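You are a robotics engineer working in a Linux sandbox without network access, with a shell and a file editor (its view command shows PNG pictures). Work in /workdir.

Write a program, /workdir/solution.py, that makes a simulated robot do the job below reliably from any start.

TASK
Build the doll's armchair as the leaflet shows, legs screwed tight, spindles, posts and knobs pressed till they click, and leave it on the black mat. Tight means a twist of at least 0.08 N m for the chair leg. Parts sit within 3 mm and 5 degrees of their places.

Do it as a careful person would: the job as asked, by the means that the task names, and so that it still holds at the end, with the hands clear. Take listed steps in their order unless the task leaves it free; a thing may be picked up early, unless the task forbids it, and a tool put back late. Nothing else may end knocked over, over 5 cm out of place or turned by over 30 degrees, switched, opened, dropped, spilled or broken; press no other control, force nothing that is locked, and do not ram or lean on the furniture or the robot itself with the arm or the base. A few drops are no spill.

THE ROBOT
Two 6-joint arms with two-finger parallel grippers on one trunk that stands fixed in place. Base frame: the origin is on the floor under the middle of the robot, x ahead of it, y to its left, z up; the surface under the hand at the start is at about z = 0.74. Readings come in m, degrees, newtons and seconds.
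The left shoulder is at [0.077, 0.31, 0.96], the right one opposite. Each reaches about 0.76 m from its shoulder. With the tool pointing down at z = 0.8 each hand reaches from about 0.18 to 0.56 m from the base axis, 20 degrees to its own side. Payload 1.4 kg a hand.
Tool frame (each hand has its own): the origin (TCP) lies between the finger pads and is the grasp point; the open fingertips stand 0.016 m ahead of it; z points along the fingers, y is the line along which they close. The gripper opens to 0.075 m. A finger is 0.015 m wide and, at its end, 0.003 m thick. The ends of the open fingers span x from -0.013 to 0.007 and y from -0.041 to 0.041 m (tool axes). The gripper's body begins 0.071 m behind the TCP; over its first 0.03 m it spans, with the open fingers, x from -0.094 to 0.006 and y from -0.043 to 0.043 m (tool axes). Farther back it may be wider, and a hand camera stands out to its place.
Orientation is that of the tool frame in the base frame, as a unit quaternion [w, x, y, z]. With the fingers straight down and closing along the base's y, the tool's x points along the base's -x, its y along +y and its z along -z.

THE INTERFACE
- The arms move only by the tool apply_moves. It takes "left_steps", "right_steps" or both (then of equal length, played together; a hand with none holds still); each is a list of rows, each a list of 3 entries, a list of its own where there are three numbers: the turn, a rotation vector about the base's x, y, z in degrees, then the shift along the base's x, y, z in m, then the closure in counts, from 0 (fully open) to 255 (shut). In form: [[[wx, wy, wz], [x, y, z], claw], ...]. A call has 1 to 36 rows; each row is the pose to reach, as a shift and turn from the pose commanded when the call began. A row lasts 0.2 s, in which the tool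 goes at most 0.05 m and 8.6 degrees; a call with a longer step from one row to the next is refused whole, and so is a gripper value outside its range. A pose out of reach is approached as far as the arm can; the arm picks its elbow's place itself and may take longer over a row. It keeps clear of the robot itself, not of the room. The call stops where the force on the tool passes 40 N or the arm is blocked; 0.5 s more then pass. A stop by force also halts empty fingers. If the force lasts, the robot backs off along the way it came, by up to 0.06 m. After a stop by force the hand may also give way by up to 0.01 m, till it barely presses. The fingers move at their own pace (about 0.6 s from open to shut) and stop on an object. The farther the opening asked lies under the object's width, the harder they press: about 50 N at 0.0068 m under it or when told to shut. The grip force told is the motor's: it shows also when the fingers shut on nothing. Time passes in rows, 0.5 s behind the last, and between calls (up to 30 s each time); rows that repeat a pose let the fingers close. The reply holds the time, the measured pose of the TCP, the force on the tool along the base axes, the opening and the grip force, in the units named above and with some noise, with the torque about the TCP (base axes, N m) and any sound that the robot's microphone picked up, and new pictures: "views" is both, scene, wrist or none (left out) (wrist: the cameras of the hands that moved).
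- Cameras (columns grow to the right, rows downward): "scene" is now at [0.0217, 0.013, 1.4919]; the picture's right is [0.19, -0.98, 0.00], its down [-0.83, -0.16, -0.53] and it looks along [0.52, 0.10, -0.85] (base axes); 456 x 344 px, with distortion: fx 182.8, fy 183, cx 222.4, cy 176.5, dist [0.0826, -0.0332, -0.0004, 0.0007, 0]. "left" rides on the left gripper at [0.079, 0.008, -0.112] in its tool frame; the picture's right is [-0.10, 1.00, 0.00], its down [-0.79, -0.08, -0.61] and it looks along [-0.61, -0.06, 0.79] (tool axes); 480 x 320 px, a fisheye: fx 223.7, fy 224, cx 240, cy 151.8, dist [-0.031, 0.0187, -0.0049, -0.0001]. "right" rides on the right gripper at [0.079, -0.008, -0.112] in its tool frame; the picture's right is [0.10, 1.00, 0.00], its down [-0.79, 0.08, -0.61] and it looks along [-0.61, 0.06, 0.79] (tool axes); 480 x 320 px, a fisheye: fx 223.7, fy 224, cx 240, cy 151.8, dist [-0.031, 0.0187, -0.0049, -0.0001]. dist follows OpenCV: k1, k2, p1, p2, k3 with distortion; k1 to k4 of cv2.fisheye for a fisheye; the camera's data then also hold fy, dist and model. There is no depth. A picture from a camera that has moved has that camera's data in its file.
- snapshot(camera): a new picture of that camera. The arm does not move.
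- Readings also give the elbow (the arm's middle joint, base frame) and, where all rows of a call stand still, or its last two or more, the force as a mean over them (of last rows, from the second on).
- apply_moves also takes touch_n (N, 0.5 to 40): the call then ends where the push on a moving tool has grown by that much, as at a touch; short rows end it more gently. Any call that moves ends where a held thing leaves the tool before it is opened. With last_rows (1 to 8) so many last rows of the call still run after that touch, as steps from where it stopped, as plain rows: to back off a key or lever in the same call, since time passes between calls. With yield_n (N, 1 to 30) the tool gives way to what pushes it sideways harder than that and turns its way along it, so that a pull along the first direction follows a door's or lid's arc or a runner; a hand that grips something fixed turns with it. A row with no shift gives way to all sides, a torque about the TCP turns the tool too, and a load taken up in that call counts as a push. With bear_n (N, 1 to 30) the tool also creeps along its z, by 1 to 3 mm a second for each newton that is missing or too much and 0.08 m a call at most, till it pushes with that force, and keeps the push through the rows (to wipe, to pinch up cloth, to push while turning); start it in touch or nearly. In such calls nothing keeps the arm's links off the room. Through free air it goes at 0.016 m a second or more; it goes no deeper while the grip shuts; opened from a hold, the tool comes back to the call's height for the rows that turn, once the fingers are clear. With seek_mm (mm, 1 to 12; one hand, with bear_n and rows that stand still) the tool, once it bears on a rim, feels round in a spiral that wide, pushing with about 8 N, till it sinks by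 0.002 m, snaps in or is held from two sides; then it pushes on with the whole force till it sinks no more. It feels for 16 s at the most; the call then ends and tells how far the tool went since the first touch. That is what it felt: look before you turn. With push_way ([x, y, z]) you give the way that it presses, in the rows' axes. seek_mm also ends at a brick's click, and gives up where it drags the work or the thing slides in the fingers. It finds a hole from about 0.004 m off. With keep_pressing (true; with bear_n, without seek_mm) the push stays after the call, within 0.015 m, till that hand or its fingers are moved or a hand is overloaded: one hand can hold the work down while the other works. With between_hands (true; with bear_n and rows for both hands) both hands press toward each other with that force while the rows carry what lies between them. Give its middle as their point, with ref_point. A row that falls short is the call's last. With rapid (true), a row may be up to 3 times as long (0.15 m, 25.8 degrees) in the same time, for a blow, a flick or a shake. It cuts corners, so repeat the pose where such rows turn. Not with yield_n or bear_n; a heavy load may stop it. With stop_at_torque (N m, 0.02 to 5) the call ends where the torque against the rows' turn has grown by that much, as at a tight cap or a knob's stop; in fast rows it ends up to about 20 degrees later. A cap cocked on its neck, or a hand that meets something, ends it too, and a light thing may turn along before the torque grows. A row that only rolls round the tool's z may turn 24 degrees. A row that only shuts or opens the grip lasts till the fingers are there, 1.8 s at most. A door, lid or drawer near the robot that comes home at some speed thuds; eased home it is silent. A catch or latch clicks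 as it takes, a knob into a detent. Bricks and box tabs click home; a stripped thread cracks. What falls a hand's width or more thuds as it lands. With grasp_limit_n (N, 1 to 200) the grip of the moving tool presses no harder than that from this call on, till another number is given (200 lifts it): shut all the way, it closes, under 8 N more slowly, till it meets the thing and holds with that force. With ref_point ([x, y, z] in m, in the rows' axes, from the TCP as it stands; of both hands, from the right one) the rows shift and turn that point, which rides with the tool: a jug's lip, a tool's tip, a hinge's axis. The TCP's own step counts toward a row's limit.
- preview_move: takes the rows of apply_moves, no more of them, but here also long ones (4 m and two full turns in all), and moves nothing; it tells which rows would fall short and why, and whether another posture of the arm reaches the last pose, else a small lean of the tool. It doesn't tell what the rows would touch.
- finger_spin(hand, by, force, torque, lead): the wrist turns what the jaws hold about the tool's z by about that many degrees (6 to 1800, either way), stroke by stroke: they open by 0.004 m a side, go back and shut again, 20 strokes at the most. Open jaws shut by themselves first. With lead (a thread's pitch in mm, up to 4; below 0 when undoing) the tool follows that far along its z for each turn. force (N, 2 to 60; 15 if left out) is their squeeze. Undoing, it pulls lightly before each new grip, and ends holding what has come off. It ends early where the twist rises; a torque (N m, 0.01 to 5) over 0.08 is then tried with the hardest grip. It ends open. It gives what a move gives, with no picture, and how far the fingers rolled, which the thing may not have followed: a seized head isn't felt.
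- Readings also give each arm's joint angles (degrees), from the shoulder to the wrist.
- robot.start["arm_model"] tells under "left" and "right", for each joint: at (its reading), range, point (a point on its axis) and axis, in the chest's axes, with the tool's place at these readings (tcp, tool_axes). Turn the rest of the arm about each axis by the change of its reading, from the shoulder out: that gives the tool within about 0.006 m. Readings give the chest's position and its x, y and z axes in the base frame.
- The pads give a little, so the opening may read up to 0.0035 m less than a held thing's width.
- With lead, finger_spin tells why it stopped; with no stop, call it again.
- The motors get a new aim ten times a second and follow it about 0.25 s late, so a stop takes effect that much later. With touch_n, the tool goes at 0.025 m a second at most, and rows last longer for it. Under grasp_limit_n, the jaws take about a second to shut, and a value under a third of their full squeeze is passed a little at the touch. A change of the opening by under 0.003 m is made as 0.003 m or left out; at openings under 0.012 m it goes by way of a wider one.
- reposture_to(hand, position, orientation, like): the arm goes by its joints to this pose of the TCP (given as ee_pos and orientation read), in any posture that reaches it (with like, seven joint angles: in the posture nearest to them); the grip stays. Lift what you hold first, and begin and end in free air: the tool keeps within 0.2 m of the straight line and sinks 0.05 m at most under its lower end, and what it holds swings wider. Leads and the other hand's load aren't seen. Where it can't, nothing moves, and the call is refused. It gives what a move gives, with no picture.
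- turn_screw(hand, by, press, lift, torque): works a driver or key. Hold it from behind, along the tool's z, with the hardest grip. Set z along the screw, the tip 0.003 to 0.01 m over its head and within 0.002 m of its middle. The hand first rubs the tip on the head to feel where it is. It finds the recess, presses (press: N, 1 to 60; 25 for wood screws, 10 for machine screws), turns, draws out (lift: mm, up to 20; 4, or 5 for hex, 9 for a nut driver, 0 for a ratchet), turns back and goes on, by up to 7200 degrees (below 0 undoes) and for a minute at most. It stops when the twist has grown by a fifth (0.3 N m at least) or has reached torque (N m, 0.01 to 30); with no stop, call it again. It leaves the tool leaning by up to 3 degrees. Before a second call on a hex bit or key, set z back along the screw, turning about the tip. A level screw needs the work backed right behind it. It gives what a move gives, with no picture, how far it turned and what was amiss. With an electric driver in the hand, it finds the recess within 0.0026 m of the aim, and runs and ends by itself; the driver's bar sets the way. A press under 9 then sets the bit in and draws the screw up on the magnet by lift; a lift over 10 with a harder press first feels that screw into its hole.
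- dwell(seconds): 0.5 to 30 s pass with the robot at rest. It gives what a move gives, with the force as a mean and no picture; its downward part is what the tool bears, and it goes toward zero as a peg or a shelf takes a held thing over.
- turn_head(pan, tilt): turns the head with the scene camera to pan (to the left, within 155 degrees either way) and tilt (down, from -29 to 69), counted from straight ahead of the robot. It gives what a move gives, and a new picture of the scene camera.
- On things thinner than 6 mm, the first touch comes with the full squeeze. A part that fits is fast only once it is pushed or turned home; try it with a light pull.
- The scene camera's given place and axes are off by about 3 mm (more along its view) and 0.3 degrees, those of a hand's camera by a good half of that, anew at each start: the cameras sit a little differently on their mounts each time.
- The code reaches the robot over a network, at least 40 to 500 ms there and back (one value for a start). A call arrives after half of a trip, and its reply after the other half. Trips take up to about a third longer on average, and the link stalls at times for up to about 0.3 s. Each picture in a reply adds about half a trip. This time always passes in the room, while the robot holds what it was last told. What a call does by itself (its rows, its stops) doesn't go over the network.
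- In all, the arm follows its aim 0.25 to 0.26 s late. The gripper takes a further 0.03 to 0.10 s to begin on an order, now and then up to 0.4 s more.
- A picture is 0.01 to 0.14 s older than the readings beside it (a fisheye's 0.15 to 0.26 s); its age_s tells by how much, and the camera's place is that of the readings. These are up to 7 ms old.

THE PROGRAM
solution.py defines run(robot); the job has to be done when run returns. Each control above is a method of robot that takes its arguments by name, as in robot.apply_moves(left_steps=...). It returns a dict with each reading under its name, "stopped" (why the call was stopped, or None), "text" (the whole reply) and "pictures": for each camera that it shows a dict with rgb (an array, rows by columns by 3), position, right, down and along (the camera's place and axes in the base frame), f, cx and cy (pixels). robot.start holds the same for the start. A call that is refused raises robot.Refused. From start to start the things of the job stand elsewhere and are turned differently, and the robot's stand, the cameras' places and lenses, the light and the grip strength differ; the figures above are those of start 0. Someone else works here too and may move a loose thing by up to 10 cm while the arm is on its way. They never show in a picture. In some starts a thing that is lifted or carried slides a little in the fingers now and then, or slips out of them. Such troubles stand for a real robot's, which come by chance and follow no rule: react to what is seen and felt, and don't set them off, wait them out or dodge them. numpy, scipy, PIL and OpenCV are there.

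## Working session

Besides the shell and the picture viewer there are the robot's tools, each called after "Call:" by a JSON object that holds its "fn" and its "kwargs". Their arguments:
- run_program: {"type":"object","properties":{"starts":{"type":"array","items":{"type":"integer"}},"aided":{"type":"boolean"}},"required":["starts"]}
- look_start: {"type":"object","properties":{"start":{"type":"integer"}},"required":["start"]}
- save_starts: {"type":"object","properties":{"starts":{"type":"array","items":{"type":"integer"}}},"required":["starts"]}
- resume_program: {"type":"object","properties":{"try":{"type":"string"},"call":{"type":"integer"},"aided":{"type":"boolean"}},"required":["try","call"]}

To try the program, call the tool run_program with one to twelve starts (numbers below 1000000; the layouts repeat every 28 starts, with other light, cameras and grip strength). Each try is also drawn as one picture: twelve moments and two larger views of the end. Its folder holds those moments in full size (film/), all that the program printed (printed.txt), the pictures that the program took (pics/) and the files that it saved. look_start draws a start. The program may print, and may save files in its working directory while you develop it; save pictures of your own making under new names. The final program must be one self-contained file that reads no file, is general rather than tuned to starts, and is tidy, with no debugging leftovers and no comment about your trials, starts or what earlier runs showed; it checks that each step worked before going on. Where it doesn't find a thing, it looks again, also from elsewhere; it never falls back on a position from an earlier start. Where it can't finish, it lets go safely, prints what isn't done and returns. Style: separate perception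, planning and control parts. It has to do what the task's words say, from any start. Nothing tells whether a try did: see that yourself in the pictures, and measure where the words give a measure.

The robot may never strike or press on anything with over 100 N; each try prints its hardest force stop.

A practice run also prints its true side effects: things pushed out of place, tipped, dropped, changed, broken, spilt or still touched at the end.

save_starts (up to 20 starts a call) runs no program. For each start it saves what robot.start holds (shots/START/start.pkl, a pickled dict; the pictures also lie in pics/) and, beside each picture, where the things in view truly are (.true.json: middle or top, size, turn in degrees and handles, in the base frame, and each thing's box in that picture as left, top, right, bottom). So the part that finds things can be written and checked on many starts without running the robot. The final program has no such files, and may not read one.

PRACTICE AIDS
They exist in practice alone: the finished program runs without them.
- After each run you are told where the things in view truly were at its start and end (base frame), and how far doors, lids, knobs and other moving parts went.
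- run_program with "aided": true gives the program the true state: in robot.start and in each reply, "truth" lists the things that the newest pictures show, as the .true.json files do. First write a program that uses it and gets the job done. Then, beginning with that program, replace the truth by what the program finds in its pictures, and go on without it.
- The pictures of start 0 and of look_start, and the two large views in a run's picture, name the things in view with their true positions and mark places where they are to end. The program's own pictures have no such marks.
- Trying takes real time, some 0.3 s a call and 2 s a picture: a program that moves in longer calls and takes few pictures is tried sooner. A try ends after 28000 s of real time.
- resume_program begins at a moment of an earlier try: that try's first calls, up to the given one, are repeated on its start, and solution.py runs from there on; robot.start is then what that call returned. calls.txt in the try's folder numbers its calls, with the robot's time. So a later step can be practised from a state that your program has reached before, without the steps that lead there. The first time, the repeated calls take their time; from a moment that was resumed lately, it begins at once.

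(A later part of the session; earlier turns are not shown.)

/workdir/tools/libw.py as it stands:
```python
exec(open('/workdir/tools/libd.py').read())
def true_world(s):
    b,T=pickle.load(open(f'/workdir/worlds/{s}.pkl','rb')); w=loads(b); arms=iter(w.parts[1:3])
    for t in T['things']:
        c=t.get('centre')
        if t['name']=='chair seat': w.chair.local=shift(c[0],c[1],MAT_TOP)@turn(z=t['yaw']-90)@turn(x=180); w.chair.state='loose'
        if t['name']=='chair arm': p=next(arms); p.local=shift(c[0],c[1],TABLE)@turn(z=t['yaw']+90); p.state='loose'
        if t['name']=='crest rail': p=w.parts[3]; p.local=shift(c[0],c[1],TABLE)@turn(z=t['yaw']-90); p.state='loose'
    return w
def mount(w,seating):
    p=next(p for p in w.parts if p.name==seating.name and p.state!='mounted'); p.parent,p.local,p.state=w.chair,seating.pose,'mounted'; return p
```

```bash
cd /workdir; ps aux | grep -c mock.py; ls -la /tmp/all1.txt; cat tools/mockall.sh; cat src/g_control.py
```

```text
5
-rw-r--r-- 1 agent agent 0 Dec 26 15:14 /tmp/all1.txt
#!/bin/bash
# mockall.sh "starts" extra args
cd /workdir; export OMP_NUM_THREADS=1 OPENBLAS_NUM_THREADS=1; S=$1; shift
echo $S | tr ' ' '\n' | xargs -P2 -I{} sh -c "timeout 1500 python3 tools/mock.py {} trace dump $* > /tmp/m{}.txt 2>&1"
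for s in $S; do grep -v "^   [a-z]" /tmp/m$s.txt | sed 's/ at call.*//; s/ -[0-9.]*$//' | grep -v "^The chair is built" | cut -c1-150 | uniq -c | tail -8; done


# ======================================================================================
# Control: driving soft joints with friction to true poses.
# ======================================================================================

STIFFNESS = np.radians(vec(80, 80, 80, 10, 10, 10))
FRICTION = vec(0.35, 0.55, 0.75, 0.65, 0.6, 0.55)
FULL_OPENING = 0.075


def claw_for(width):
    return int(np.interp(width, (0, 0.019, 0.0461, FULL_OPENING), (255, 190, 100, 0)))


def wind_up(linkage, q, force, point):
    """How many degrees the joints must be aimed past their place to exert a force at a point given in the tool's axes."""
    lever = linkage.tool(q)[:3, :3] @ point
    return linkage.jacobian(q).T @ np.r_[np.cross(lever, force), force] / STIFFNESS


class Servo:
    """Keeps track of what one arm was told, and aims its joints past their places by what friction takes."""

    def __init__(self, hand):
        self.hand, self.claw = hand, 0
        self.bias, self.friction = np.zeros(6), FRICTION.copy()
        self.forget()

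    def load(self, q):
        """The wind-up for the force that the hand is to exert."""
        return np.zeros(6) if self.push is None else wind_up(self.hand.linkage, q, *self.push)

    def aims(self, path):
        """Joint aims for a path of joint vectors."""
        q, lag, out = self.hand.q, self.aim - self.hand.q - self.load(self.hand.q), []
        for step in path:
            lag = np.clip(lag + 5 * (step - q), self.bias - self.friction, self.bias + self.friction)
            out.append(step + lag + self.load(step))
            q = step
        return out

    def correction(self, goal, joints):
        """An aim that brings the chosen joints to the goal and leaves the others stuck."""
        q = self.hand.q
        way = np.sign(goal - q) * joints
        lag = self.aim - q - self.load(q) - self.bias
        lag = np.where(way == 0, lag, way * np.maximum(way * lag, 0.8 * self.friction))
        return q + (goal - q) * joints + lag + self.bias + self.load(q)

    def learn(self, way):
        """After a free move: how far the joints that moved this way stayed behind their aims."""
        lag = self.aim - self.hand.q - self.load(self.hand.q)
        miss = (lag - self.bias - way * self.friction) * np.abs(way)
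        if not self.sure:
            self.aim = self.sent = self.aim - miss
            self.sure = bool(np.abs(way).sum() >= 4)
        elif np.abs(miss).max() < 2:
            self.bias += 0.15 * miss
            self.friction = np.clip(self.friction + 0.08 * miss * way, 0.5 * FRICTION, 2 * FRICTION)

    def forget(self):
        """The robot changed the aim by itself."""
        self.aim = self.sent = self.hand.q + self.bias
        self.queue, self.push, self.sure = [], None, False

    def enqueue(self, aims):
        self.queue += [(np.clip(aim, JOINT_LIMITS[:, 0] + 0.5, JOINT_LIMITS[:, 1] - 0.5), self.claw) for aim in aims]
        self.aim = self.queue[-1][0]

    def rows(self):
        """Rows for as much of the queue as one call takes."""
        base = last = self.hand.linkage.tool(self.sent)
        rows = []
        while self.queue and len(rows) < 36:
            aim, claw = self.queue[0]
            T = self.hand.linkage.tool(aim)
            rotvec = rotvec_of(T[:3, :3] @ base[:3, :3].T)
            if length(rotvec) > 150:
                break
            if gap(last, T)[0] > 0.048 or length(rotvec - (rows[-1][0] if rows else 0)) > 8.4:
                self.queue.insert(0, ((self.sent + aim) / 2, claw))
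                continue
            rows.append([rotvec.tolist(), (origin(T) - origin(base)).tolist(), claw])
            self.sent, last = self.queue.pop(0)[0], T
        return rows


def paced(hand, corners, step):
    """Joint vectors along straight ways through the corners, about step metres or a row's turn apart, easing in and out."""
    corners = np.vstack([hand.q, *corners])
    tools = hand.linkage.tool(corners)
    spans = np.maximum(np.linalg.norm(np.radians(np.diff(corners, axis=0)) * JOINT_LEVERS, axis=1) / step,
                       [gap(*pair)[1] / 7.3 + 1e-6 for pair in zip(tools, tools[1:])])
    marks = np.r_[0, np.cumsum(spans)]
    count = math.ceil(marks[-1]) + 2
    lengths = np.minimum(1, np.minimum(np.arange(count) + 1, count - np.arange(count)) / 3)
    along = np.cumsum(lengths) / lengths.sum() * marks[-1]
    return list(np.stack([np.interp(along, marks, column) for column in corners.T], 1))


class Rig:
    """The robot's controls, in terms of true poses."""

    def __init__(self, robot, world):
        self.robot, self.world = robot, world
        self.servos = {hand: Servo(hand) for hand in world.hands}
        self.clicked = False

    def call(self, control, **arguments):
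        try:
            reply = getattr(self.robot, control)(**arguments)
        except self.robot.Refused as refusal:
            for servo in self.servos.values():
                servo.forget()
            raise Stuck(f"{control} was refused: {refusal}") from refusal
        if "left_ee_pos" in reply:
            for hand in self.world.hands:
                hand.read(reply)
        self.clicked |= "click" in reply["text"] or "snap" in reply["text"].replace("snapshot", "")
        return reply

    def play(self, hand, aims, later=False):
        """Send joint aims, now or along with the next ones. Tells why the robot stopped, if it did."""
        servo = self.servos[hand]
        servo.enqueue(aims)
        while servo.queue and not later:
            reply = self.call("apply_moves", **{hand.side + "_steps": servo.rows()})
            if reply["stopped"]:
                servo.forget()
                return reply["stopped"]
        return None

    def sweep(self, hand, corners, step, free=True):
        path, servo = paced(hand, corners, step), self.servos[hand]
        stopped = self.play(hand, servo.aims(path))
        if free and not stopped:
            last = path[-1] - path[max(len(path) - 4, 0)]
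            servo.learn(np.sign(last) * (np.abs(last) > 0.5))
        return stopped

    def glide(self, hand, *poses, step=0.012, free=True):
        """Move the tool on straight lines through these poses."""
        corners, last = [], hand.T
        for T in poses:
            distance, angle = gap(last, T)
            count = int(max(distance / 0.015, angle / 5)) + 1
            corners += [hand.joints_for(blend(last, T, (i + 1) / count)) for i in range(count)]
            last = T
        corners = np.array(corners)
        free_play = leeway(corners)
        if free_play[-1] < -3 or (free_play < -3).sum() > 2:
            raise Stuck(f"a straight move is out of the {hand.side} hand's reach")
        return self.sweep(hand, np.clip(corners[free_play >= -3], *JOINT_LIMITS.T), step, free)

    def travel(self, hand, T, step=0.04):
        """Take the tool to a pose by a free way."""
        goal = hand.joints_for(T)
        if leeway(goal) < 0:
            raise Stuck(f"a pose is out of the {hand.side} hand's reach")
        stopped = self.sweep(hand, Space(self.world, hand).route(goal), step)
        if not stopped and length(np.radians(goal - hand.q) * JOINT_LEVERS) > 0.012:
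            stopped = self.sweep(hand, [goal], step)
        return stopped

    def settle(self, hand, T, points=((0, 0, 0.01),), within=0.0006, slack=0.002, tries=5):
        """Nudge the joints until points of the tool are level with where this pose has them, and about as high."""
        servo = self.servos[hand]
        for _ in range(tries):
            miss = carry(T, points) - carry(hand.T, points)
            if np.abs(miss[:, :2]).max() < within and np.abs(miss[:, 2]).max() < slack and gap(T, hand.T)[1] < 1.0:
                return True
            goal = hand.joints_for(T)
            if leeway(goal) < 0:
                return False
            joints = np.abs(np.radians(goal - hand.q)) * JOINT_LEVERS > within / 3
            if self.play(hand, [servo.correction(goal, joints)] * 2):
                return False
        return False

    def exert(self, hand, force=None, point=None, rows=2, later=False):
        """Wind the joints up so that the hand exerts a force at a point that rides with it; with no force, relax."""
        servo = self.servos[hand]
        relaxed = servo.aim - servo.load(hand.q)
        servo.push = None if force is None else (vec(force), carry(inverse(hand.T), point))
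        return self.play(hand, list(np.linspace(servo.aim, relaxed + servo.load(hand.q), rows + 1)[1:]), later)

    def set_opening(self, hand, width, later=False):
        servo = self.servos[hand]
        servo.claw = claw_for(width)
        return self.play(hand, [servo.aim] * 2, later)

    def pictures(self, *cameras):
        return {name: self.call("snapshot", camera=name)["pictures"][name] for name in cameras}
```

```bash
cd /workdir; cat src/h1_skills.py src/h3_fitting.py
```

```text
# ======================================================================================
# Control: looking, travelling, taking hold and setting down.
# ======================================================================================

EMPTY_WIDTH = 0.003
SURE = 0.5


class Lost(Stuck):
    """A part is not where it should be."""

    def __init__(self, part):
        super().__init__(f"the {part.name} is not where it should be")
        self.part = part


def parking(hand):
    return tool_pose((0.22, 0.47 * hand.linkage.sign, 1.03), 30 * hand.linkage.sign, 30)


class Skills:
    def __init__(self, rig):
        self.rig, self.world, self.chair = rig, rig.world, rig.world.chair

    def look(self, cameras, *parts, least=FOUND):
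        for part in self.world.track(self.rig.pictures(*cameras), parts, least):
            raise Lost(part)

    def eyes(self, hand, point):
        """A hand's camera, and the other's if that sees the point."""
        return [eye.side for eye in self.world.hands if eye is hand or eye.sees(point)]

    @staticmethod
    def check(hand, stopped):
        if hand.held and hand.width < EMPTY_WIDTH:
            raise Lost(hand.held)
        if stopped:
            raise Stuck(f"the {hand.side} hand was stopped: {stopped}")

    def glide(self, hand, *poses, step=0.008, free=True):
        self.check(hand, self.rig.glide(hand, *poses, step=step, free=free))

    def travel(self, hand, T):
        """Take a hand to a pose by a free way. If there is none, the other hand is parked first."""
        other = self.world.other(hand)
        try:
            self.check(hand, self.rig.travel(hand, T))
        except NoWay:
            if other.held:
                raise
            self.check(other, self.rig.travel(other, parking(other)))
            self.check(hand, self.rig.travel(hand, T))

    def park(self, hand):
        if gap(hand.T, parking(hand))[0] > 0.03:
            self.travel(hand, parking(hand))

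    def make_way(self, hand, tools):
        """Park the other hand if it is near where this one is to go."""
        other = self.world.other(hand)
        space = Space(self.world, other)
        space.obstacles, space.floor = [thing for T in tools for thing in hand.body_at(T, FULL_OPENING)], []
        if space.clearance(other.q[None])[0] < 0.02:
            self.park(other)

    def post_watcher(self, hand, point, tools):
        """Bring the other hand's camera to where it sees a point from across this hand's line of sight, if there is such a place."""
        other = self.world.other(hand)
        bodies = [thing for T in tools for thing in hand.body_at(T, hand.width + 2 * RELEASE_GAP)]
        T = viewpoint(self.world, other, point, bodies + hand.things, across=point - hand.camera.position, part=hand.held)
        if T is not None:
            with contextlib.suppress(NoWay):
                self.travel(other, T)

    def take(self, hand, grip, part, gap=FINGER_GAP):
        """Bring the open fingers round a part, correcting the way by what the hand's camera sees, and shut them."""
        def tool(distance):
            return part.T @ grip.pose @ shift(z=-distance)

        self.make_way(hand, stations(tool(0), LIFT))
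        if hand.width > grip.width + 2 * gap + 0.004:
            self.rig.set_opening(hand, grip.width + 2 * gap)
        self.travel(hand, tool(BACK_OFF))
        self.rig.set_opening(hand, grip.width + 2 * gap)
        self.look([hand.side], part)
        self.glide(hand, tool(0.6 * BACK_OFF))
        self.look([hand.side], part, least=SURE if part.state == "loose" else FOUND)
        if gap < FINGER_GAP:
            self.rig.settle(hand, tool(0.6 * BACK_OFF), within=0.001, tries=3)
        self.glide(hand, tool(0.6 * BACK_OFF), tool(0))
        self.rig.settle(hand, tool(0), within=0.0015, slack=0.0015, tries=3)
        self.rig.set_opening(hand, 0.0)
        self.check_grip(hand, grip, part)
        part.taken_from, part.grip = part.T, grip
        part.attach(hand)
        part.local = shift(y=-carry(part.local, origin(grip.pose))[1]) @ part.local
        part.state, hand.held = "held", part
        part.doubt = 2 * part.drift() if grip.square else part.doubt_on_bench(tilt=3, yaw=15, xy=0.004, z=0.001)

    @staticmethod
    def check_grip(hand, grip, part):
        if not (-0.005 if grip.square else -0.55 * grip.width) < hand.width - grip.width < 0.003 + 0.003 * (not grip.square):
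            raise Lost(part)

    def take_as_planned(self, part, move):
        part.local = part.local @ inverse(part.T) @ move.source.pose
        self.take(move.hand, move.grip, part, move.source.gap)

    def pick_up(self, part, move):
        self.take_as_planned(part, move)
        self.glide(move.hand, shift(z=LIFT) @ move.hand.T, free=False)

    def release(self, part, gap, parent=None):
        """Open the fingers. The part stays where it is: on the bench, or on the chair."""
        hand = part.parent
        part.attach(parent)
        part.state, hand.held = "mounted" if parent else "loose", None
        part.doubt = 2 * part.drift()
        self.rig.set_opening(hand, hand.width + 2 * gap + 0.002)

    def withdraw(self, hand):
        T = Space(self.world, hand).withdrawal(hand.T)
        if T is not None:
            self.glide(hand, T, free=False)

    def leave(self, part, place, gap=FINGER_GAP):
        """Let go of a part that has landed, and take it to lie as it does at a place close by."""
        self.release(part, gap)
        part.local = shift(*(part.middle - carry(place, part.shapes[0].centre))[:2]) @ place

    def put_down(self, part, place):
        hand = part.parent
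        self.make_way(hand, stations(place @ inverse(part.local), LIFT))
        self.travel(hand, shift(z=LIFT) @ place @ inverse(part.local))
        self.world.track(self.rig.pictures(hand.side), [part] * part.grip.square)
        self.rig.settle(hand, shift(z=LIFT) @ place @ inverse(part.local), within=0.002, tries=3)
        self.glide(hand, shift(z=0.005) @ place @ inverse(part.local))
        self.glide(hand, shift(z=-0.001) @ place @ inverse(part.local), step=0.004, free=False)
        self.leave(part, place)
        self.withdraw(hand)


# ======================================================================================
# Control: fitting parts, screwing legs and turning the chair over.
# ======================================================================================

DOWN = vec(0, 0, -1)
STROKE_OPENING = 0.040
THREAD_PITCH = 0.001
THREAD_LENGTH = 0.003
SURELY_FREE = 1020
CHAIR_WEIGHT = 3.3
CLICKING = ("spindle", "tall post", "short post", "knob")
PUSHES = (4, 8, 12, 16, 20, 24, 28, 32, 36, 40, 44)
HARDEST_PUSH = 33


class Fitter(Skills):
    def tool_for(self, part, home, height):
        """The pose of the tool with which a held part is so high above its home, which is given in the chair's axes."""
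        return self.chair.T @ home @ shift(z=height) @ inverse(part.local)

    def height_of(self, part, home):
        return carry(inverse(self.chair.T @ home) @ part.T, part.pins)[:, 2].max()

    def home_of(self, part, seating):
        """The pose of a part when it is home. A turned part may keep the way that it faces."""
        facing = heading((inverse(self.chair.T @ seating.pose) @ part.T)[:3, 0])
        return seating.pose @ turn(z=facing * isinstance(part.shapes[0], Turning))

    def watch(self, part):
        """Bring a held part and the chair up to date."""
        self.look(self.eyes(part.parent, part.position), part, self.chair)

    def present(self, part, move, seating):
        """Hold a part just above the place where it meets the chair, in sight of the other hand's camera."""
        hand, home, mouth = move.hand, inverse(self.chair.T) @ move.target.pose, seating.mouths[0]
        tools = [self.tool_for(part, home, height) for height in (mouth + 0.02, mouth / 2, 0)]
        self.make_way(hand, tools)
        self.travel(hand, tools[0])
        self.post_watcher(hand, origin(move.target.pose @ shift(z=seating.mouths[:2].mean())), tools)
        part.doubt = widen(part.doubt, 3 * part.drift())
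        self.watch(part)
        self.glide(hand, self.tool_for(part, home, mouth + 0.02), self.tool_for(part, home, mouth + 0.005))

    def scrub(self, part, home, mouth):
        """Rub a part round in a widening spiral on the rim that it has landed on, pressing lightly."""
        hand, twist = part.parent, 1.2 * (len(part.pins) > 1)
        spiral = [turn(z=angle) @ shift(0.0006 + angle / 600000) @ turn(z=twist * math.sin(angle / 130) - angle)
                  for angle in range(0, 1081, 45)]
        self.rig.exert(hand, 2.5 * DOWN, part.position, later=True)
        self.glide(hand, *[self.tool_for(part, home @ offset, mouth - 0.002) for offset in spiral],
                   self.tool_for(part, home, mouth - 0.005), step=0.002, free=False)
        self.rig.exert(hand, later=True)

    def engage(self, part, home, mouth):
        """Lower a part past a height at which it may catch. If it lands on the rim, scrub; if that fails, lift it and aim anew."""
        hand = part.parent
        for _ in range(5):
            if self.height_of(part, home) > mouth + 0.008:
                self.glide(hand, self.tool_for(part, home, mouth + 0.005), step=0.006, free=False)
            self.watch(part)
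            if self.height_of(part, home) > mouth:
                self.rig.settle(hand, self.tool_for(part, home, mouth + 0.003), carry(part.local, part.pins), within=0.0007, tries=4)
            self.glide(hand, self.tool_for(part, home, mouth - 0.007), step=0.003, free=False)
            if self.height_of(part, home) > mouth - 0.003:
                self.scrub(part, home, mouth)
            if self.height_of(part, home) < mouth - 0.003:
                return
            self.glide(hand, self.tool_for(part, home, mouth + 0.004), step=0.004, free=False)
            part.doubt = widen(part.doubt, 2 * part.drift())
        raise Stuck(f"the {part.name} does not find its place")

    def press(self, part, home):
        """Push harder and harder, until the part has clicked or, if it is one that does not click, is down."""
        hand = part.parent
        for force in PUSHES if part.name in CLICKING else PUSHES[:2]:
            if self.rig.clicked if part.name in CLICKING else self.height_of(part, home) < 0.0007:
                break
            if length(hand.force) > HARDEST_PUSH or self.rig.exert(hand, force * DOWN, part.middle, rows=4):
                break
        part.done = self.rig.clicked and part.name in CLICKING
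        self.check(hand, self.rig.exert(hand, rows=4))

    def insert(self, part, seating):
        """Take a held part down to its home from wherever it is on the way there, and let go of it."""
        hand, home = part.parent, self.home_of(part, seating)
        self.rig.clicked = False
        for mouth in seating.mouths:
            if self.height_of(part, home) > mouth - 0.003:
                self.engage(part, home, mouth)
        self.glide(hand, self.tool_for(part, home, 0.001 if part.name == "leg" else -0.001), step=0.004, free=False)
        if part.name != "leg":
            self.press(part, home)
        if part.name in CLICKING and not part.done:
            part.doubt = widen(part.doubt, 3 * part.drift())
            self.watch(part)
            if self.height_of(part, home) > seating.mouths[0] - 0.003:
                raise Stuck(f"the {part.name} is not in its hole")
        self.release(part, FINGER_GAP if part.name == "leg" else RELEASE_GAP, self.chair)
        part.local = home
        self.withdraw(hand)
        if part.name != "leg" and not part.done:
            self.verify(part, home, hand)

    def verify(self, part, home, hand):
        """Make sure by sight that a part which has not clicked is home."""
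        part.doubt = spread(tilt=2, yaw=1, xy=0.0007, z=0.003)
        self.look(self.eyes(hand, part.position), part, self.chair)
        distance, angle = gap(part.local, home)
        if part.name in CLICKING or distance > 0.002 or angle > 3:
            raise Stuck(f"the {part.name} is not home")
        part.local, part.done = home, True

    def screw(self, leg, seating):
        """Turn a leg stroke by stroke, until it is so tight that it drags the seat round while it is pressed down."""
        def follow_thread():
            leg.local = seating.pose @ shift(z=max(THREAD_LENGTH - THREAD_PITCH * leg.turned / 360, 0))

        def tools(*angles):
            follow_thread()
            return [pose(leg.position, facing) @ turn(z=first - angle) @ grip.pose for angle in angles]

        def arc(start, end, free=False):
            self.glide(hand, *tools(*np.linspace(start, end, int(abs(end - start) / 10) + 2)[1:]), step=0.022, free=free)

        def drags_seat(angle):
            """Go on with a stroke in small steps. Gives the angle reached, and whether the seat has come along."""
            self.look([hand.side], self.chair)
            before = heading(self.chair.T[:3, 0])
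            while angle < span - 6:
                step = min(12, span - angle)
                arc(angle, angle + step)
                angle, leg.turned = angle + step, leg.turned + step
                self.chair.local = turn_about(leg.position, DOWN * step / 3) @ self.chair.local
                self.chair.doubt = widen(self.chair.doubt, seen_from(inverse(leg.local), spread(yaw=5)))
                self.look([hand.side], self.chair)
                if wrap(before - heading(self.chair.T[:3, 0])) > 4:
                    return angle, True
            return angle, False

        follow_thread()
        (hand, grip, first, span), facing = plan_strokes(self.world, leg), leg.T[:3, :3]
        self.make_way(hand, tools(*np.linspace(0, span, 5)))
        self.rig.set_opening(hand, STROKE_OPENING, later=True)
        entry = Space(self.world, hand, STROKE_OPENING).withdrawal(*tools(span / 2))
        if entry is None:
            raise Stuck("no way to a leg")
        entry = inverse(*tools(span / 2)) @ entry
        self.travel(hand, tools(span / 2)[0] @ entry)
        self.look([hand.side], leg, self.chair)
        self.glide(hand, tools(span / 2)[0] @ entry, *tools(*np.linspace(span / 2, 0, 10)), step=0.014)
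        while leg.turned < 2 * SURELY_FREE:
            self.look([hand.side], self.chair)
            self.rig.settle(hand, *tools(0), within=0.0012, tries=3)
            angle = min(span, max(SURELY_FREE - leg.turned, 0))
            leg.turned += angle
            self.rig.set_opening(hand, 0.0, later=True)
            self.rig.exert(hand, DOWN * (2 if angle == span else 5), leg.position, later=True)
            arc(0, angle)
            self.check_grip(hand, grip, leg)
            if angle < span:
                angle, leg.done = drags_seat(angle)
            self.rig.exert(hand, later=True)
            self.rig.set_opening(hand, STROKE_OPENING, later=not leg.done)
            if leg.done:
                return self.withdraw(hand)
            arc(angle, 0, free=True)
        raise Stuck("a leg does not get tight")

    def tumble(self, turnover, landing):
        """Take the chair, carry it along a path with its weight borne, and land it."""
        hand, grip, path = turnover.hand, turnover.grip, turnover.path

        def bear(*poses, step=0.012):
            tools = np.array(poses) @ inverse(self.chair.local)
            if leeway(hand.rough_joints(tools)).min() < 1:
                tools = np.array(poses) @ grip.pose
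            self.glide(hand, *tools, step=step, free=False)

        self.make_way(hand, path[::3] @ grip.pose)
        self.take(hand, grip, self.chair)
        self.rig.exert(hand, -CHAIR_WEIGHT * DOWN, carry(self.chair.T, CHAIR_MIDDLE), rows=4, later=True)
        for poses in ([shift(z=HOVER) @ self.chair.T], path[1:5], path[5:9], [*path[9:-1], shift(z=HOVER) @ landing]):
            bear(*poses)
            self.chair.doubt = widen(self.chair.doubt, 2 * self.chair.drift())
            self.world.track(self.rig.pictures(hand.side, "scene"), [self.chair])
        bear(shift(z=-0.002) @ landing, step=0.004)
        self.rig.exert(hand, rows=3)

    def lay_down(self, turnover):
        """Lay the chair on its side. It lands first right under the leg that is held, so that nothing twists that leg loose."""
        hand, end = turnover.hand, turnover.path[-1]
        held, axis = origin(end @ turnover.grip.pose), end[:3, 2]
        self.tumble(turnover, turn_about(held, 1.5 * axis * np.sign(np.cross(axis, origin(end) - held)[2])) @ end)
        self.leave(self.chair, end)
        self.withdraw(hand)
        self.chair.doubt = self.chair.doubt_on_bench(tilt=2, yaw=3, xy=0.004, z=0.001)
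        self.look([hand.side, "scene"], self.chair)

    def stand_up(self, turnover):
        """Stand the chair on two feet, and let it down on the others with the lower finger."""
        hand, end, side = turnover.hand, turnover.path[-1], lying_side(self.chair)
        self.tumble(turnover, end)
        self.leave(self.chair, end, (FORK_OPENING - turnover.grip.width) / 2)
        self.chair.local, way = lowering(self.chair.T, hand.T, side, turnover.tipped)
        if turnover.tipped:
            self.glide(hand, *way, step=0.006, free=False)
        self.chair.doubt = self.chair.doubt_on_bench(tilt=0.3, yaw=3, xy=0.005, z=0.001)
        self.withdraw(hand)
        self.look([hand.side, "scene"], self.chair)
```

```bash
cd /workdir; ps aux | grep mock.py | cut -c1-200; ls -la /tmp/m*.txt | awk '{print $5,$8,$9}' | tr '\n' ';'; cat tools/dbg.py
```

```text
agent     6852  0.0  0.0   3660  2416 ?        S    15:14   0:00 xargs -P2 -I{} sh -c timeout 1500 python3 tools/mock.py {} trace dump fast > /tmp/m{}.txt 2>&1
agent     7171  0.0  0.1   5260  4132 ?        S    16:24   0:00 sh -c timeout 1500 python3 tools/mock.py 26 trace dump fast > /tmp/m26.txt 2>&1
agent     7172  0.0  0.0   7696  3232 ?        S    16:24   0:00 timeout 1500 python3 tools/mock.py 26 trace dump fast
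agent     7402  0.0  0.0   4320  2612 ?        S    16:27   0:00 grep mock.py
1137 15:26 /tmp/m0.txt;1067 15:17 /tmp/m1.txt;1034 16:04 /tmp/m10.txt;1033 16:01 /tmp/m11.txt;1102 16:09 /tmp/m12.txt;1070 16:09 /tmp/m13.txt;1096 16:14 /tmp/m14.txt;1057 16:11 /tmp/m15.txt;1101 16:15 /tmp/m16.txt;999 16:16 /tmp/m17.txt;1413 16:16 /tmp/m18.txt;1032 16:17 /tmp/m19.txt;1068 15:28 /tmp/m2.txt;1063 16:18 /tmp/m20.txt;1032 16:19 /tmp/m21.txt;1098 16:20 /tmp/m22.txt;1131 16:22 /tmp/m23.txt;1168 16:25 /tmp/m24.txt;1099 16:24 /tmp/m25.txt;868 16:26 /tmp/m26.txt;989 16:26 /tmp/m27.txt;1203 15:39 /tmp/m3.txt;1166 15:35 /tmp/m4.txt;997 15:38 /tmp/m5.txt;1026 15:43 /tmp/m6.txt;1168 15:52 /tmp/m7.txt;1038 15:56 /tmp/m8.txt;1033 15:56 /tmp/m9.txt;4750 13:02 /tmp/mockall.txt;29161 14:25 /tmp/mon.txt;
# ---------------------------------------------------------------- development hooks
import pickle, time, io, base64, os, sys, traceback
np.set_printoptions(precision=4, suppress=True, linewidth=220)
DBG = dict(n=0, t0=time.time(), log=[], looks=0, t=0.0)
def mm(v, d=1): return (np.asarray(v) * 1e3).round(d)
def tw(T): t = twist_of(T); return f"r{np.degrees(t[:3]).round(2)} t{mm(t[3:])}"
def say(*a): print(f"[{DBG['n']} {DBG['t']:.0f}s w{time.time()-DBG['t0']:.0f}]", *a, flush=True)
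STANDARD = ('time_s', 'left_', 'right_', 'chest', 'head pan', 'left joints', 'right joints')
_call = Rig.call
def call(self, control, **kw):
    DBG['n'] += 1
    r = _call(self, control, **kw)
    DBG['t'] = r.get('time_s', DBG['t']); DBG['reply'] = r
    extra = [l for l in r['text'].split('\n') if l and not l.startswith(STANDARD) and control != 'snapshot']
    if extra: say(control, ' | '.join(extra))
    if control != 'snapshot':
        DBG['log'].append((DBG['n'], control, kw, {k: v for k, v in r.items() if k not in ('pictures', 'text')},
            {h.side: (s.aim.copy(), h.q.copy(), s.load(h.q), s.sure) for h, s in self.servos.items()}))
    return r
Rig.call = call
def overlay(o, sc=2):
    v = o.view; im = (255 * (v.rgb[..., ::-1] / 255.) ** 0.75).astype(np.uint8)
    im = cv2.resize(im, None, fx=sc, fy=sc, interpolation=cv2.INTER_CUBIC)
    if len(o.pixels):
        m, e = o.edges(2); good = np.minimum(2 * m * (np.abs(e) < 1), 1).max(1)
        for u, g in zip(o.pixels, good):
            c = tuple(np.round((u + .5) * sc - .5).astype(int)); cv2.circle(im, c, 1, (0, 255, 255) if g > 0.5 else (255, 0, 255), -1)
    return np.ascontiguousarray(im[::-1, ::-1]) if v.fisheye else im[:640, :]
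class _P(pickle.Pickler):
    def persistent_id(s, o):
        if isinstance(o, list) and id(o) in _SH: return ('shapes', _SH[id(o)])
        if isinstance(o, type) and globals().get(o.__name__) is o and o.__module__ == Frame.__module__: return ('class', o.__name__)
        if o is DBG.get('robot') and o is not None: return ('robot', '')
class _U(pickle.Unpickler):
    def persistent_load(s, p): return _SHN[p[1]] if p[0] == 'shapes' else globals()[p[1]] if p[0] == 'class' else DBG.get('robot')
_SHN = dict(SHAPES, MAT=MAT, BENCH=BENCH, BORDER=BENCH_BORDER, LEAFLET=LEAFLET, PEDESTAL=PEDESTAL, F1=FINGERS[1], F2=FINGERS[-1], HOUSING=HOUSING, CAMERA=CAMERA, **{f'L{i}': l[2] for i, l in enumerate(LINKS)})
_SH = {id(v): k for k, v in _SHN.items()}
def dumps(o): f = io.BytesIO(); _P(f).dump(o); return f.getvalue()
def loads(b): return _U(io.BytesIO(b)).load()
def checkpoint(o, label):
    os.makedirs('ck', exist_ok=True); open(f"ck/{DBG['n']:04d}.pkl", 'wb').write(dumps((DBG['n'], o))); say('CHECKPOINT', label)
_track = World.track; _match = World.match
def match(self, views, hands, subjects):
    fr = hands + subjects; before = [f.local for f in fr]
    outs = _match(self, views, hands, subjects); DBG['outs'] = outs
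    say('look', ' '.join('%.2f/%d' % o.support() for o in outs), *[f"| {getattr(f,'name',None) or f.side[0]} {'%.2f' % share_found(outs, self.assembly(f)) if f in subjects else ''} {tw(inverse(b)@f.local)}" for f, b in zip(fr, before)])
    return outs
def track(self, pictures, subjects=(), *a, **k):
    os.makedirs('look', exist_ok=True); name = f"look/{DBG['n']:04d}"
    open(name + '.pkl', 'wb').write(dumps((self, pictures, subjects)))
    r = _track(self, pictures, subjects, *a, **k)
    if 'outs' in DBG: cv2.imwrite(name + '.jpg', np.hstack([overlay(o) for o in DBG['outs']]))
    return r
World.track = track; World.match = match
def status(rig, h, T=None):
    s = rig.servos[h]
    say(h.side, origin(h.T).round(4), 'q', h.q.round(0), 'lag', (s.aim - h.q - s.load(h.q)).round(1), 'F', h.force.round(1), 'M', h.torque, 'w', mm(h.width), '' if T is None else f"miss {mm(origin(h.T)-origin(T))} {rotvec_of(h.T[:3,:3]@T[:3,:3].T).round(1)}")
def develop(robot, fresh, body):
    DBG['robot'] = robot
    try:
        if STATE:
            DBG['n'], o = loads(base64.b64decode(STATE))
        else:
            o = fresh(robot)
        body(o)
    except Exception:
        traceback.print_exc(file=sys.stdout)
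    finally:
        pickle.dump(DBG['log'], open('log.pkl', 'wb')); say('END')
```

```bash
cd /workdir; for s in 0 12 20 3 10 18 23; do echo "=== $s"; grep -a "##" runs/014_start$s/printed.txt | grep -av "stops so far" | grep -a -i "trouble\|giving\|not done\|skip" | cut -c1-170; done
```

```text
=== 0
[797 1854s w2605] ## TROUBLE the crest is not where it should be check < travel < present < mount < persist
[916 2163s w3442] ## TROUBLE the knob is not home verify < insert < mount < persist
=== 12
[859 1905s w2942] ## TROUBLE the knob is not home verify < insert < mount < persist
=== 20
[880 1925s w3262] ## TROUBLE the knob is not home verify < insert < mount < persist
=== 3
[389 1076s w1978] ## TROUBLE the knob is not where it should be look < take < take_as_planned < pick_up < clear_ground < persist
[856 2072s w3879] ## TROUBLE the knob is not in its hole insert < mount < persist
[858 2075s w3897] ## TROUBLE no way to bring the knob to its place plan_carry < bring < mount < persist
[860 2089s w3941] ## SKIPPED no way to bring the knob to its place
=== 10
[387 879s w1224] ## TROUBLE a straight move is out of the right hand's reach glide < glide < withdraw < lay_down < turn_upright < persist
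[389 881s w1226] ## TROUBLE a straight move is out of the right hand's reach glide < glide < withdraw < recover < persist
[627 1350s w1905] ## TROUBLE the arm is not where it should be look < take < take_as_planned < pick_up < bring < mount < persist
[786 1666s w2464] ## TROUBLE the knob is not home verify < insert < mount < persist
[811 1706s w2533] ## TROUBLE the knob is not home verify < insert < mount < persist
[834 1737s w2609] ## SKIPPED the knob is not home
=== 18
[738 1944s w2699] ## TROUBLE no way to bring the knob to its place plan_carry < bring < mount < persist
[740 1953s w2714] ## TROUBLE no way to bring the knob to its place plan_carry < bring < mount < persist
[742 1960s w2730] ## SKIPPED no way to bring the knob to its place
=== 23
[842 1806s w2917] ## TROUBLE the knob is not where it should be look < take < take_as_planned < pick_up < bring < mount < persist
[853 1846s w3016] ## TROUBLE the knob is not where it should be look < take < take_as_planned < pick_up < bring < mount < persist
[864 1884s w3112] ## SKIPPED the knob is not where it should be
```

```bash
cd /workdir; ls runs/014_start10 runs/014_start10/film; cat src/b1_models.py; cat exp.py
```

```text
runs/014_start10:
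calls.txt
ck
film
film.png
log.pkl
look
pics
printed.txt
solution.py

runs/014_start10/film:
00_0s.png
01_47s.png
02_110s.png
03_212s.png
04_358s.png
05_570s.png
06_816s.png
07_874s.png
08_946s.png
09_1185s.png
10_1443s.png
11_1749s.png


# ======================================================================================
# Models of the kit, the workplace and the hands. Shapes are in millimetres.
# Every part goes on along its own -z. The seat's origin is the middle of its top; x runs to its back.
# ======================================================================================

TABLE = 0.74
MAT_TOP = TABLE + 0.002
MAT_SIDE = 0.25
BENCH_SPAN = vec([(-0.225, -0.48), (0.48, 0.48)])

# Log ratios of red to green and of green to blue, and a quarter of the log brightness, all against the bench.
TINTS = {"bench": (0, 0, 0), "mat": (0.18, -0.22, -0.1), "border": (0.38, 0.1, 0.11), "rack": (0.41, 0.13, 0.03),
         "paper": (0.24, -0.17, 0.05), "maple": (0.36, 0.1, 0.07), "cherry": (0.63, 0.11, 0.03),
         "walnut": (0.52, 0.14, -0.11), "robot": (0.19, -0.16, -0.15), "steel": (0.23, -0.18, 0.08),
         "gold": (0.33, -0.02, 0.2)}


def millimetres(*values):
    return vec(*values) / 1000


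def through(x, y, bottom, top, radius):
    return [Hole(x, y, top, radius, 1), Hole(x, y, bottom, radius, -1)]


STUDS = mirrored([(-55.5, 64), (58.5, 64)])
SPINDLE_HOLES = [(53, 30), (53, 0), (53, -30)]
TALL_POST_HOLES = mirrored([(53, 64)])
SHORT_POST_HOLES = mirrored([(-35, 64)])
POST_FOOT = [(0, 5), (12, 5), (12.01, 9), (16, 9), (18, 8), (28, 8), (36, 9.1), (44, 8.6), (56, 6.4), (62, 8.5), (66, 9)]

SHAPES = {
    "seat": [Board(mirrored([(-75, 71.5), (-63.3, 84), (64.6, 80), (75, 69.6)]), -18, 0, "cherry")]
    + [Turning([(-29, 2), (-18, 2)], "steel", (x, y, 0)) for x, y in STUDS]
    + [Hole(x, y, 0, 4.3, 1) for x, y in SPINDLE_HOLES] + [Hole(x, y, 0, 5.3, 1) for x, y in TALL_POST_HOLES + SHORT_POST_HOLES],
    "leg": [Turning([(0, 12), (18, 11.6), (20, 11.6), (24, 6.6), (28, 9.8), (30, 10.4), (33, 6.6), (42, 9.6), (52, 11.7),
                     (60, 11.9), (72, 9.8), (83, 7.4), (86, 9.2), (100, 6.6)], "maple")],
    "spindle": [Turning([(0, 4), (12, 4.9), (22, 5.9), (28, 4.5), (45, 6.1), (60, 6.6), (72, 6.1), (90, 4.3), (97, 5.4),
                         (104, 4.5), (125, 3.8), (143, 3.3), (156, 2.8)], "walnut")],
    "tall post": [Turning(POST_FOOT + [(66.01, 6), (146, 6), (146.01, 4), (184, 4)], "maple")],
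    "short post": [Turning(POST_FOOT + [(66.01, 4), (82, 4)], "maple")],
    "arm": [Board(mirrored([(-63.7, 8), (-56, 15), (56.5, 12.6), (63.7, 7)]), 0, 14, "cherry")]
    + through(-39.5, 0, 0, 14, 4.4) + through(48.5, 0, 0, 14, 6.4),
    "crest": [Board(mirrored([(-10, 76.3), (-6.3, 80), (6.3, 80), (10, 76.3)]), 0, 26, "cherry")]
    + through(0, 64, 0, 26, 4.4) + through(0, -64, 0, 26, 4.4) + [Inlay(-10, 18, 86, 6)],
    "knob": [Turning([(0, 8), (3, 9.1), (7, 9.5), (11, 9.3), (15, 8.3), (19, 5.9), (24, 1.8)], "walnut"), Hole(0, 0, 0, 4.5, -1)],
}


class Seating(NamedTuple):
    """A place on the chair: what goes there, its pose when home, and the heights above that at which it may catch on a rim."""
    name: str
    pose: np.ndarray
    mouths: np.ndarray


def seatings(name, places, height, *mouths, turned=0):
    return [Seating(name, pose(millimetres(x, y, height)) @ turn(x=turned), millimetres(mouths)) for x, y in places]


LEG_SEATINGS = seatings("leg", STUDS, -18, 11, turned=180)
UPPER_SEATINGS = [seatings("spindle", SPINDLE_HOLES, -12, 12), seatings("tall post", TALL_POST_HOLES, -12, 12),
                  seatings("short post", SHORT_POST_HOLES, -12, 12), seatings("arm", mirrored([(4.5, 64)]), 54, 118, 80, 16),
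                  seatings("crest", [(53, 0)], 134, 38, 10), seatings("knob", TALL_POST_HOLES, 160, 12)]


def lying(name, foot, head):
    """The pose of a turned part that rests on its side, touching at two heights of its profile."""
    shape = SHAPES[name][0]
    (low, high), (wide, narrow) = millimetres(foot, head), shape.radius_at(millimetres(foot, head))
    return on_table(name, turn(y=90 + math.degrees(math.atan2(wide - narrow, high - low))))


def resting(balls, middle, T):
    """Something made of balls and turned like this, resting on the plane z = 0 with its middle over the origin."""
    balls = carry_probes(T, balls)
    return shift(*-carry(T, middle)[:2], -(balls[:, 2] - balls[:, 3]).min()) @ T


def on_table(name, T):
    return resting(SHAPES[name][0].probes, SHAPES[name][0].centre, T)


# The ways in which each part can lie on the bench, and how far the chair has turned over when it lies on its side.
SIDE_ANGLE = 96.0
RESTS = {"seat": [on_table("seat", turn(x=180))],
         "leg": [lying("leg", 5, 60), on_table("leg", np.eye(4))],
         "spindle": [lying("spindle", 60, 97)],
         "tall post": [lying("tall post", 66, 146), lying("tall post", 36, 66)],
         "short post": [lying("short post", 16, 66)],
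         "arm": [on_table("arm", np.eye(4)), on_table("arm", turn(x=90))],
         "crest": [on_table("crest", turn(y=angle)) for angle in (0, 90, -90, 180)],
         "knob": [lying("knob", 6, 9), on_table("knob", np.eye(4))]}

# A rack: its middle from the mat's middle, its size, the height of the rods' feet, their pitch, and the rods.
RACKS = [((110, 256), (52, 221, 28), 6, 56, ["leg"] * 4),
         ((0, -235), (36, 128, 20), 8, 46, ["spindle"] * 3),
         ((110, -260), (44, 188, 20), 8, 48, ["tall post"] * 2 + ["short post"] * 2)]

MAT = [Board(oblong(250, 250), 0, 2, "mat")]
CHAIR_ROOM = [Turning([(0, 120), (100, 135), (190, 135), (200, 115), (300, 115)], None)]
BENCH = [Board(mirrored([(-210.5, 464.5), (465, 464.5)]), -1, 0, "bench")]
BENCH_BORDER = [Board(mirrored([(-225, 480), (480, 480)]), -30, -0.2, "border")]
NEIGHBOURS = [Board([(x, side * y) for x in (-300, 700) for y in (545, 1000)], -30, 30, None) for side in (1, -1)]
LEAFLET = [Solid(millimetres(mirrored([(0, 212, 0), (152, 212, 263), (170, 212, 0)])), "paper")]
PEDESTAL = [Board(mirrored([(-70, 405), (157, 405)]), 600, 893, "robot"), Turning([(893, 40), (1450, 25)], "robot", (-40, 0, 0))]


def finger_shapes(side):
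    """One finger, in the tool's axes, with its pad in the plane y = 0."""
    knuckle = [(5, -0.5, -8), (5, 6.9, -8), (-22, -0.5, -8), (-22, 6.9, -8)]
    root = [(x, y, -50.7) for x in (5, -65) for y in (3.3, 24.5)]
    tip = [(x, y, 16) for x in (5, -5.3) for y in (0, 2.9)] + [(-13.3, 0, 7.7), (-13.3, 3.9, 7.7)]
    carrier = [(x, y, z) for x in (5, -90) for y in (3.3, 25) for z in (-58, -71)]
    return [Solid(millimetres(corners) * (1, side, 1), "robot") for corners in (tip + knuckle, knuckle + root, root + carrier)]


FINGERS = {side: finger_shapes(side) for side in (1, -1)}
HOUSING = [Board(mirrored([(-94, 43), (6, 43)]), -92, -63, "robot"), Turning([(-200, 30), (-92, 30)], "robot", (-44, 0, 0))]
CAMERA = [Board(mirrored([(64, 22), (98, 22)]), -135, -100, "robot"), Board(mirrored([(-20, 12), (64, 12)]), -135, -112, "robot")]

# The arm's links: the number of the joint that carries each, its place there, and its shapes.
LINKS = [(1, np.eye(4), [Turning([(-40, 42), (305, 42)], "robot")]),
         (2, shift(z=0.06) @ turn(y=90), [Turning([(-45, 48), (30, 48), (50, 33), (210, 33), (220, 42), (285, 42)], "robot")]),
         (3, shift(z=0.025) @ turn(y=90), [Turning([(0, 40), (74, 40)], "robot")]),
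         (3, shift(0.074), [Turning([(-35, 36), (100, 38)], "robot")])]
def note(*a): say('##', *a)
def wrap_method(cls, name, before=None, after=None):
    f = getattr(cls, name)
    def g(self, *a, **k):
        if before: before(self, *a, **k)
        r = f(self, *a, **k)
        if after: after(self, r, *a, **k)
        return r
    setattr(cls, name, g)
def where(p): return f"{p.name} {p.state} {p.middle.round(3)} x{heading(p.T[:3,0]):.0f} z{p.T[:3,2].round(2)}"
def rel(s, part, home):
    R = inverse(s.chair.T @ home) @ part.T
    return f"{part.name} pins {mm(carry(R, part.pins)).tolist()} tilt {rotvec_of(R[:3,:3]).round(1)} F {part.parent.force.round(1) if part.state=='held' else ''} click {s.rig.clicked}"
CUR = {}
def after_glide(s, r, hand, *poses, **k):
    status(s, hand, poses[-1])
    if CUR and hand.held is CUR['part']: say('  rel', rel(CUR['s'], CUR['part'], CUR['home']))
def after_exert(s, r, hand, force=None, *a, later=False, **k):
    if CUR and hand.held is CUR['part'] and not later: note('  push', None if force is None else -force[2], rel(CUR['s'], CUR['part'], CUR['home']), r or '')
wrap_method(Rig, 'glide', after=after_glide)
wrap_method(Rig, 'exert', after=after_exert)
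wrap_method(Rig, 'settle', after=lambda s, r, hand, T, *a, **k: say('  settle', r, rel(CUR['s'], CUR['part'], CUR['home']) if CUR and hand.held is CUR['part'] else mm(origin(hand.T) - origin(T))))
wrap_method(Fitter, 'insert', before=lambda s, part, x: CUR.update(s=s, part=part, home=s.home_of(part, x)), after=lambda *a: CUR.clear())
wrap_method(Fitter, 'engage', after=lambda s, r, part, home, mouth: note(' engaged', mm(mouth), rel(s, part, home)))
wrap_method(Fitter, 'scrub', before=lambda s, part, home, mouth: note('  landed', mm(mouth), rel(s, part, home)), after=lambda s, r, part, home, mouth: note('  scrubbed', rel(s, part, home)))
wrap_method(Fitter, 'screw', after=lambda s, r, leg, x: note(' screwed', leg.turned, where(s.chair)))
wrap_method(Skills, 'take', after=lambda s, r, hand, grip, part, *a: note(' took', hand.side, '' if grip.square else 'askew', where(part), 'lean %.0f' % angle_between(hand.T[:3, 2], DOWN), 'w', mm(hand.width)))
wrap_method(Skills, 'put_down', after=lambda s, r, part, place: note(' put down', where(part)))
wrap_method(Finder, 'inspect', after=lambda s, r, part, guess: note(' inspect', carry(guess, part.shapes[0].centre).round(3), r, where(part) if r else part.name))
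wrap_method(Job, 'recover', before=lambda s, t: (note('TROUBLE', t, ' < '.join(f.name for f in traceback.extract_tb(t.__traceback__)[::-1] if f.name != 'g')), CUR.clear()))
wrap_method(Job, 'mount', after=lambda s, r, x: checkpoint(s, '## mounted ' + x.name))
for _n in ('lay_down', 'stand_up'):
    wrap_method(Fitter, _n, before=lambda s, t, _n=_n: note(_n, t.hand.side, 'tipped', t.tipped, 'to', tw(t.path[-1])), after=lambda s, r, t: (note(' chair', tw(s.chair.T)), checkpoint(JOB[0], 'turned')))
def after_identify(w, r, part, view, guesses):
    say('identify', '%.2f' % r, where(part)); os.makedirs('look', exist_ok=True)
    cv2.imwrite(f"look/{DBG['n']:04d}_{part.name}.jpg", overlay(Outline(view, w.assembly(part), w.scene(view))))
wrap_method(World, 'identify', after=after_identify)
JOB = []
def run(robot):
    DBG['robot'] = robot
    job = None
    try:
        if robot.start['time_s'] > 0:
            DBG['n'], old = loads(base64.b64decode(STATE))
            job = revive(old); JOB.append(job)
        else:
            job = Job(Rig(robot, World(robot.start))); JOB.append(job)
            job.get_ready(); checkpoint(job, '## ready')
        body(job)
    except Exception:
        note('FAILED', traceback.format_exc())
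    try:
        job.clear_away(); note('undone', job.left_undone())
    except Exception:
        note('FAILED', traceback.format_exc())
    pickle.dump(DBG['log'], open('log.pkl', 'wb')); note('END cpu %.0f' % time.process_time())
def revive(old): return Job(old.rig)
class TooLong(Exception): pass
_c2 = Rig.call
def call2(self, control, **kw):
    if DBG['t'] > LIMIT[0]: LIMIT[0] = 1e9; raise TooLong()
    return _c2(self, control, **kw)
Rig.call = call2; LIMIT = [3000]
def onward(job, step, *a):
    try: step(*a)
    except Stuck as t:
        note('SKIPPED', t); CUR.clear(); job.clear_away()
def body(job):
    onward(job, job.persist, job.clear_ground)
    job.mount_all(LEG_SEATINGS)
    job.persist(job.finder.find_loose_parts, True)
    onward(job, job.persist, job.clear_ground)
    job.persist(job.turn_upright)
    globals()['ATTEMPTS'] = 3
    for seatings in UPPER_SEATINGS:
        if seatings[0].name in ('arm', 'crest', 'knob') and job.open_places(UPPER_SEATINGS[1]): break
        onward(job, job.mount_all, seatings)
```

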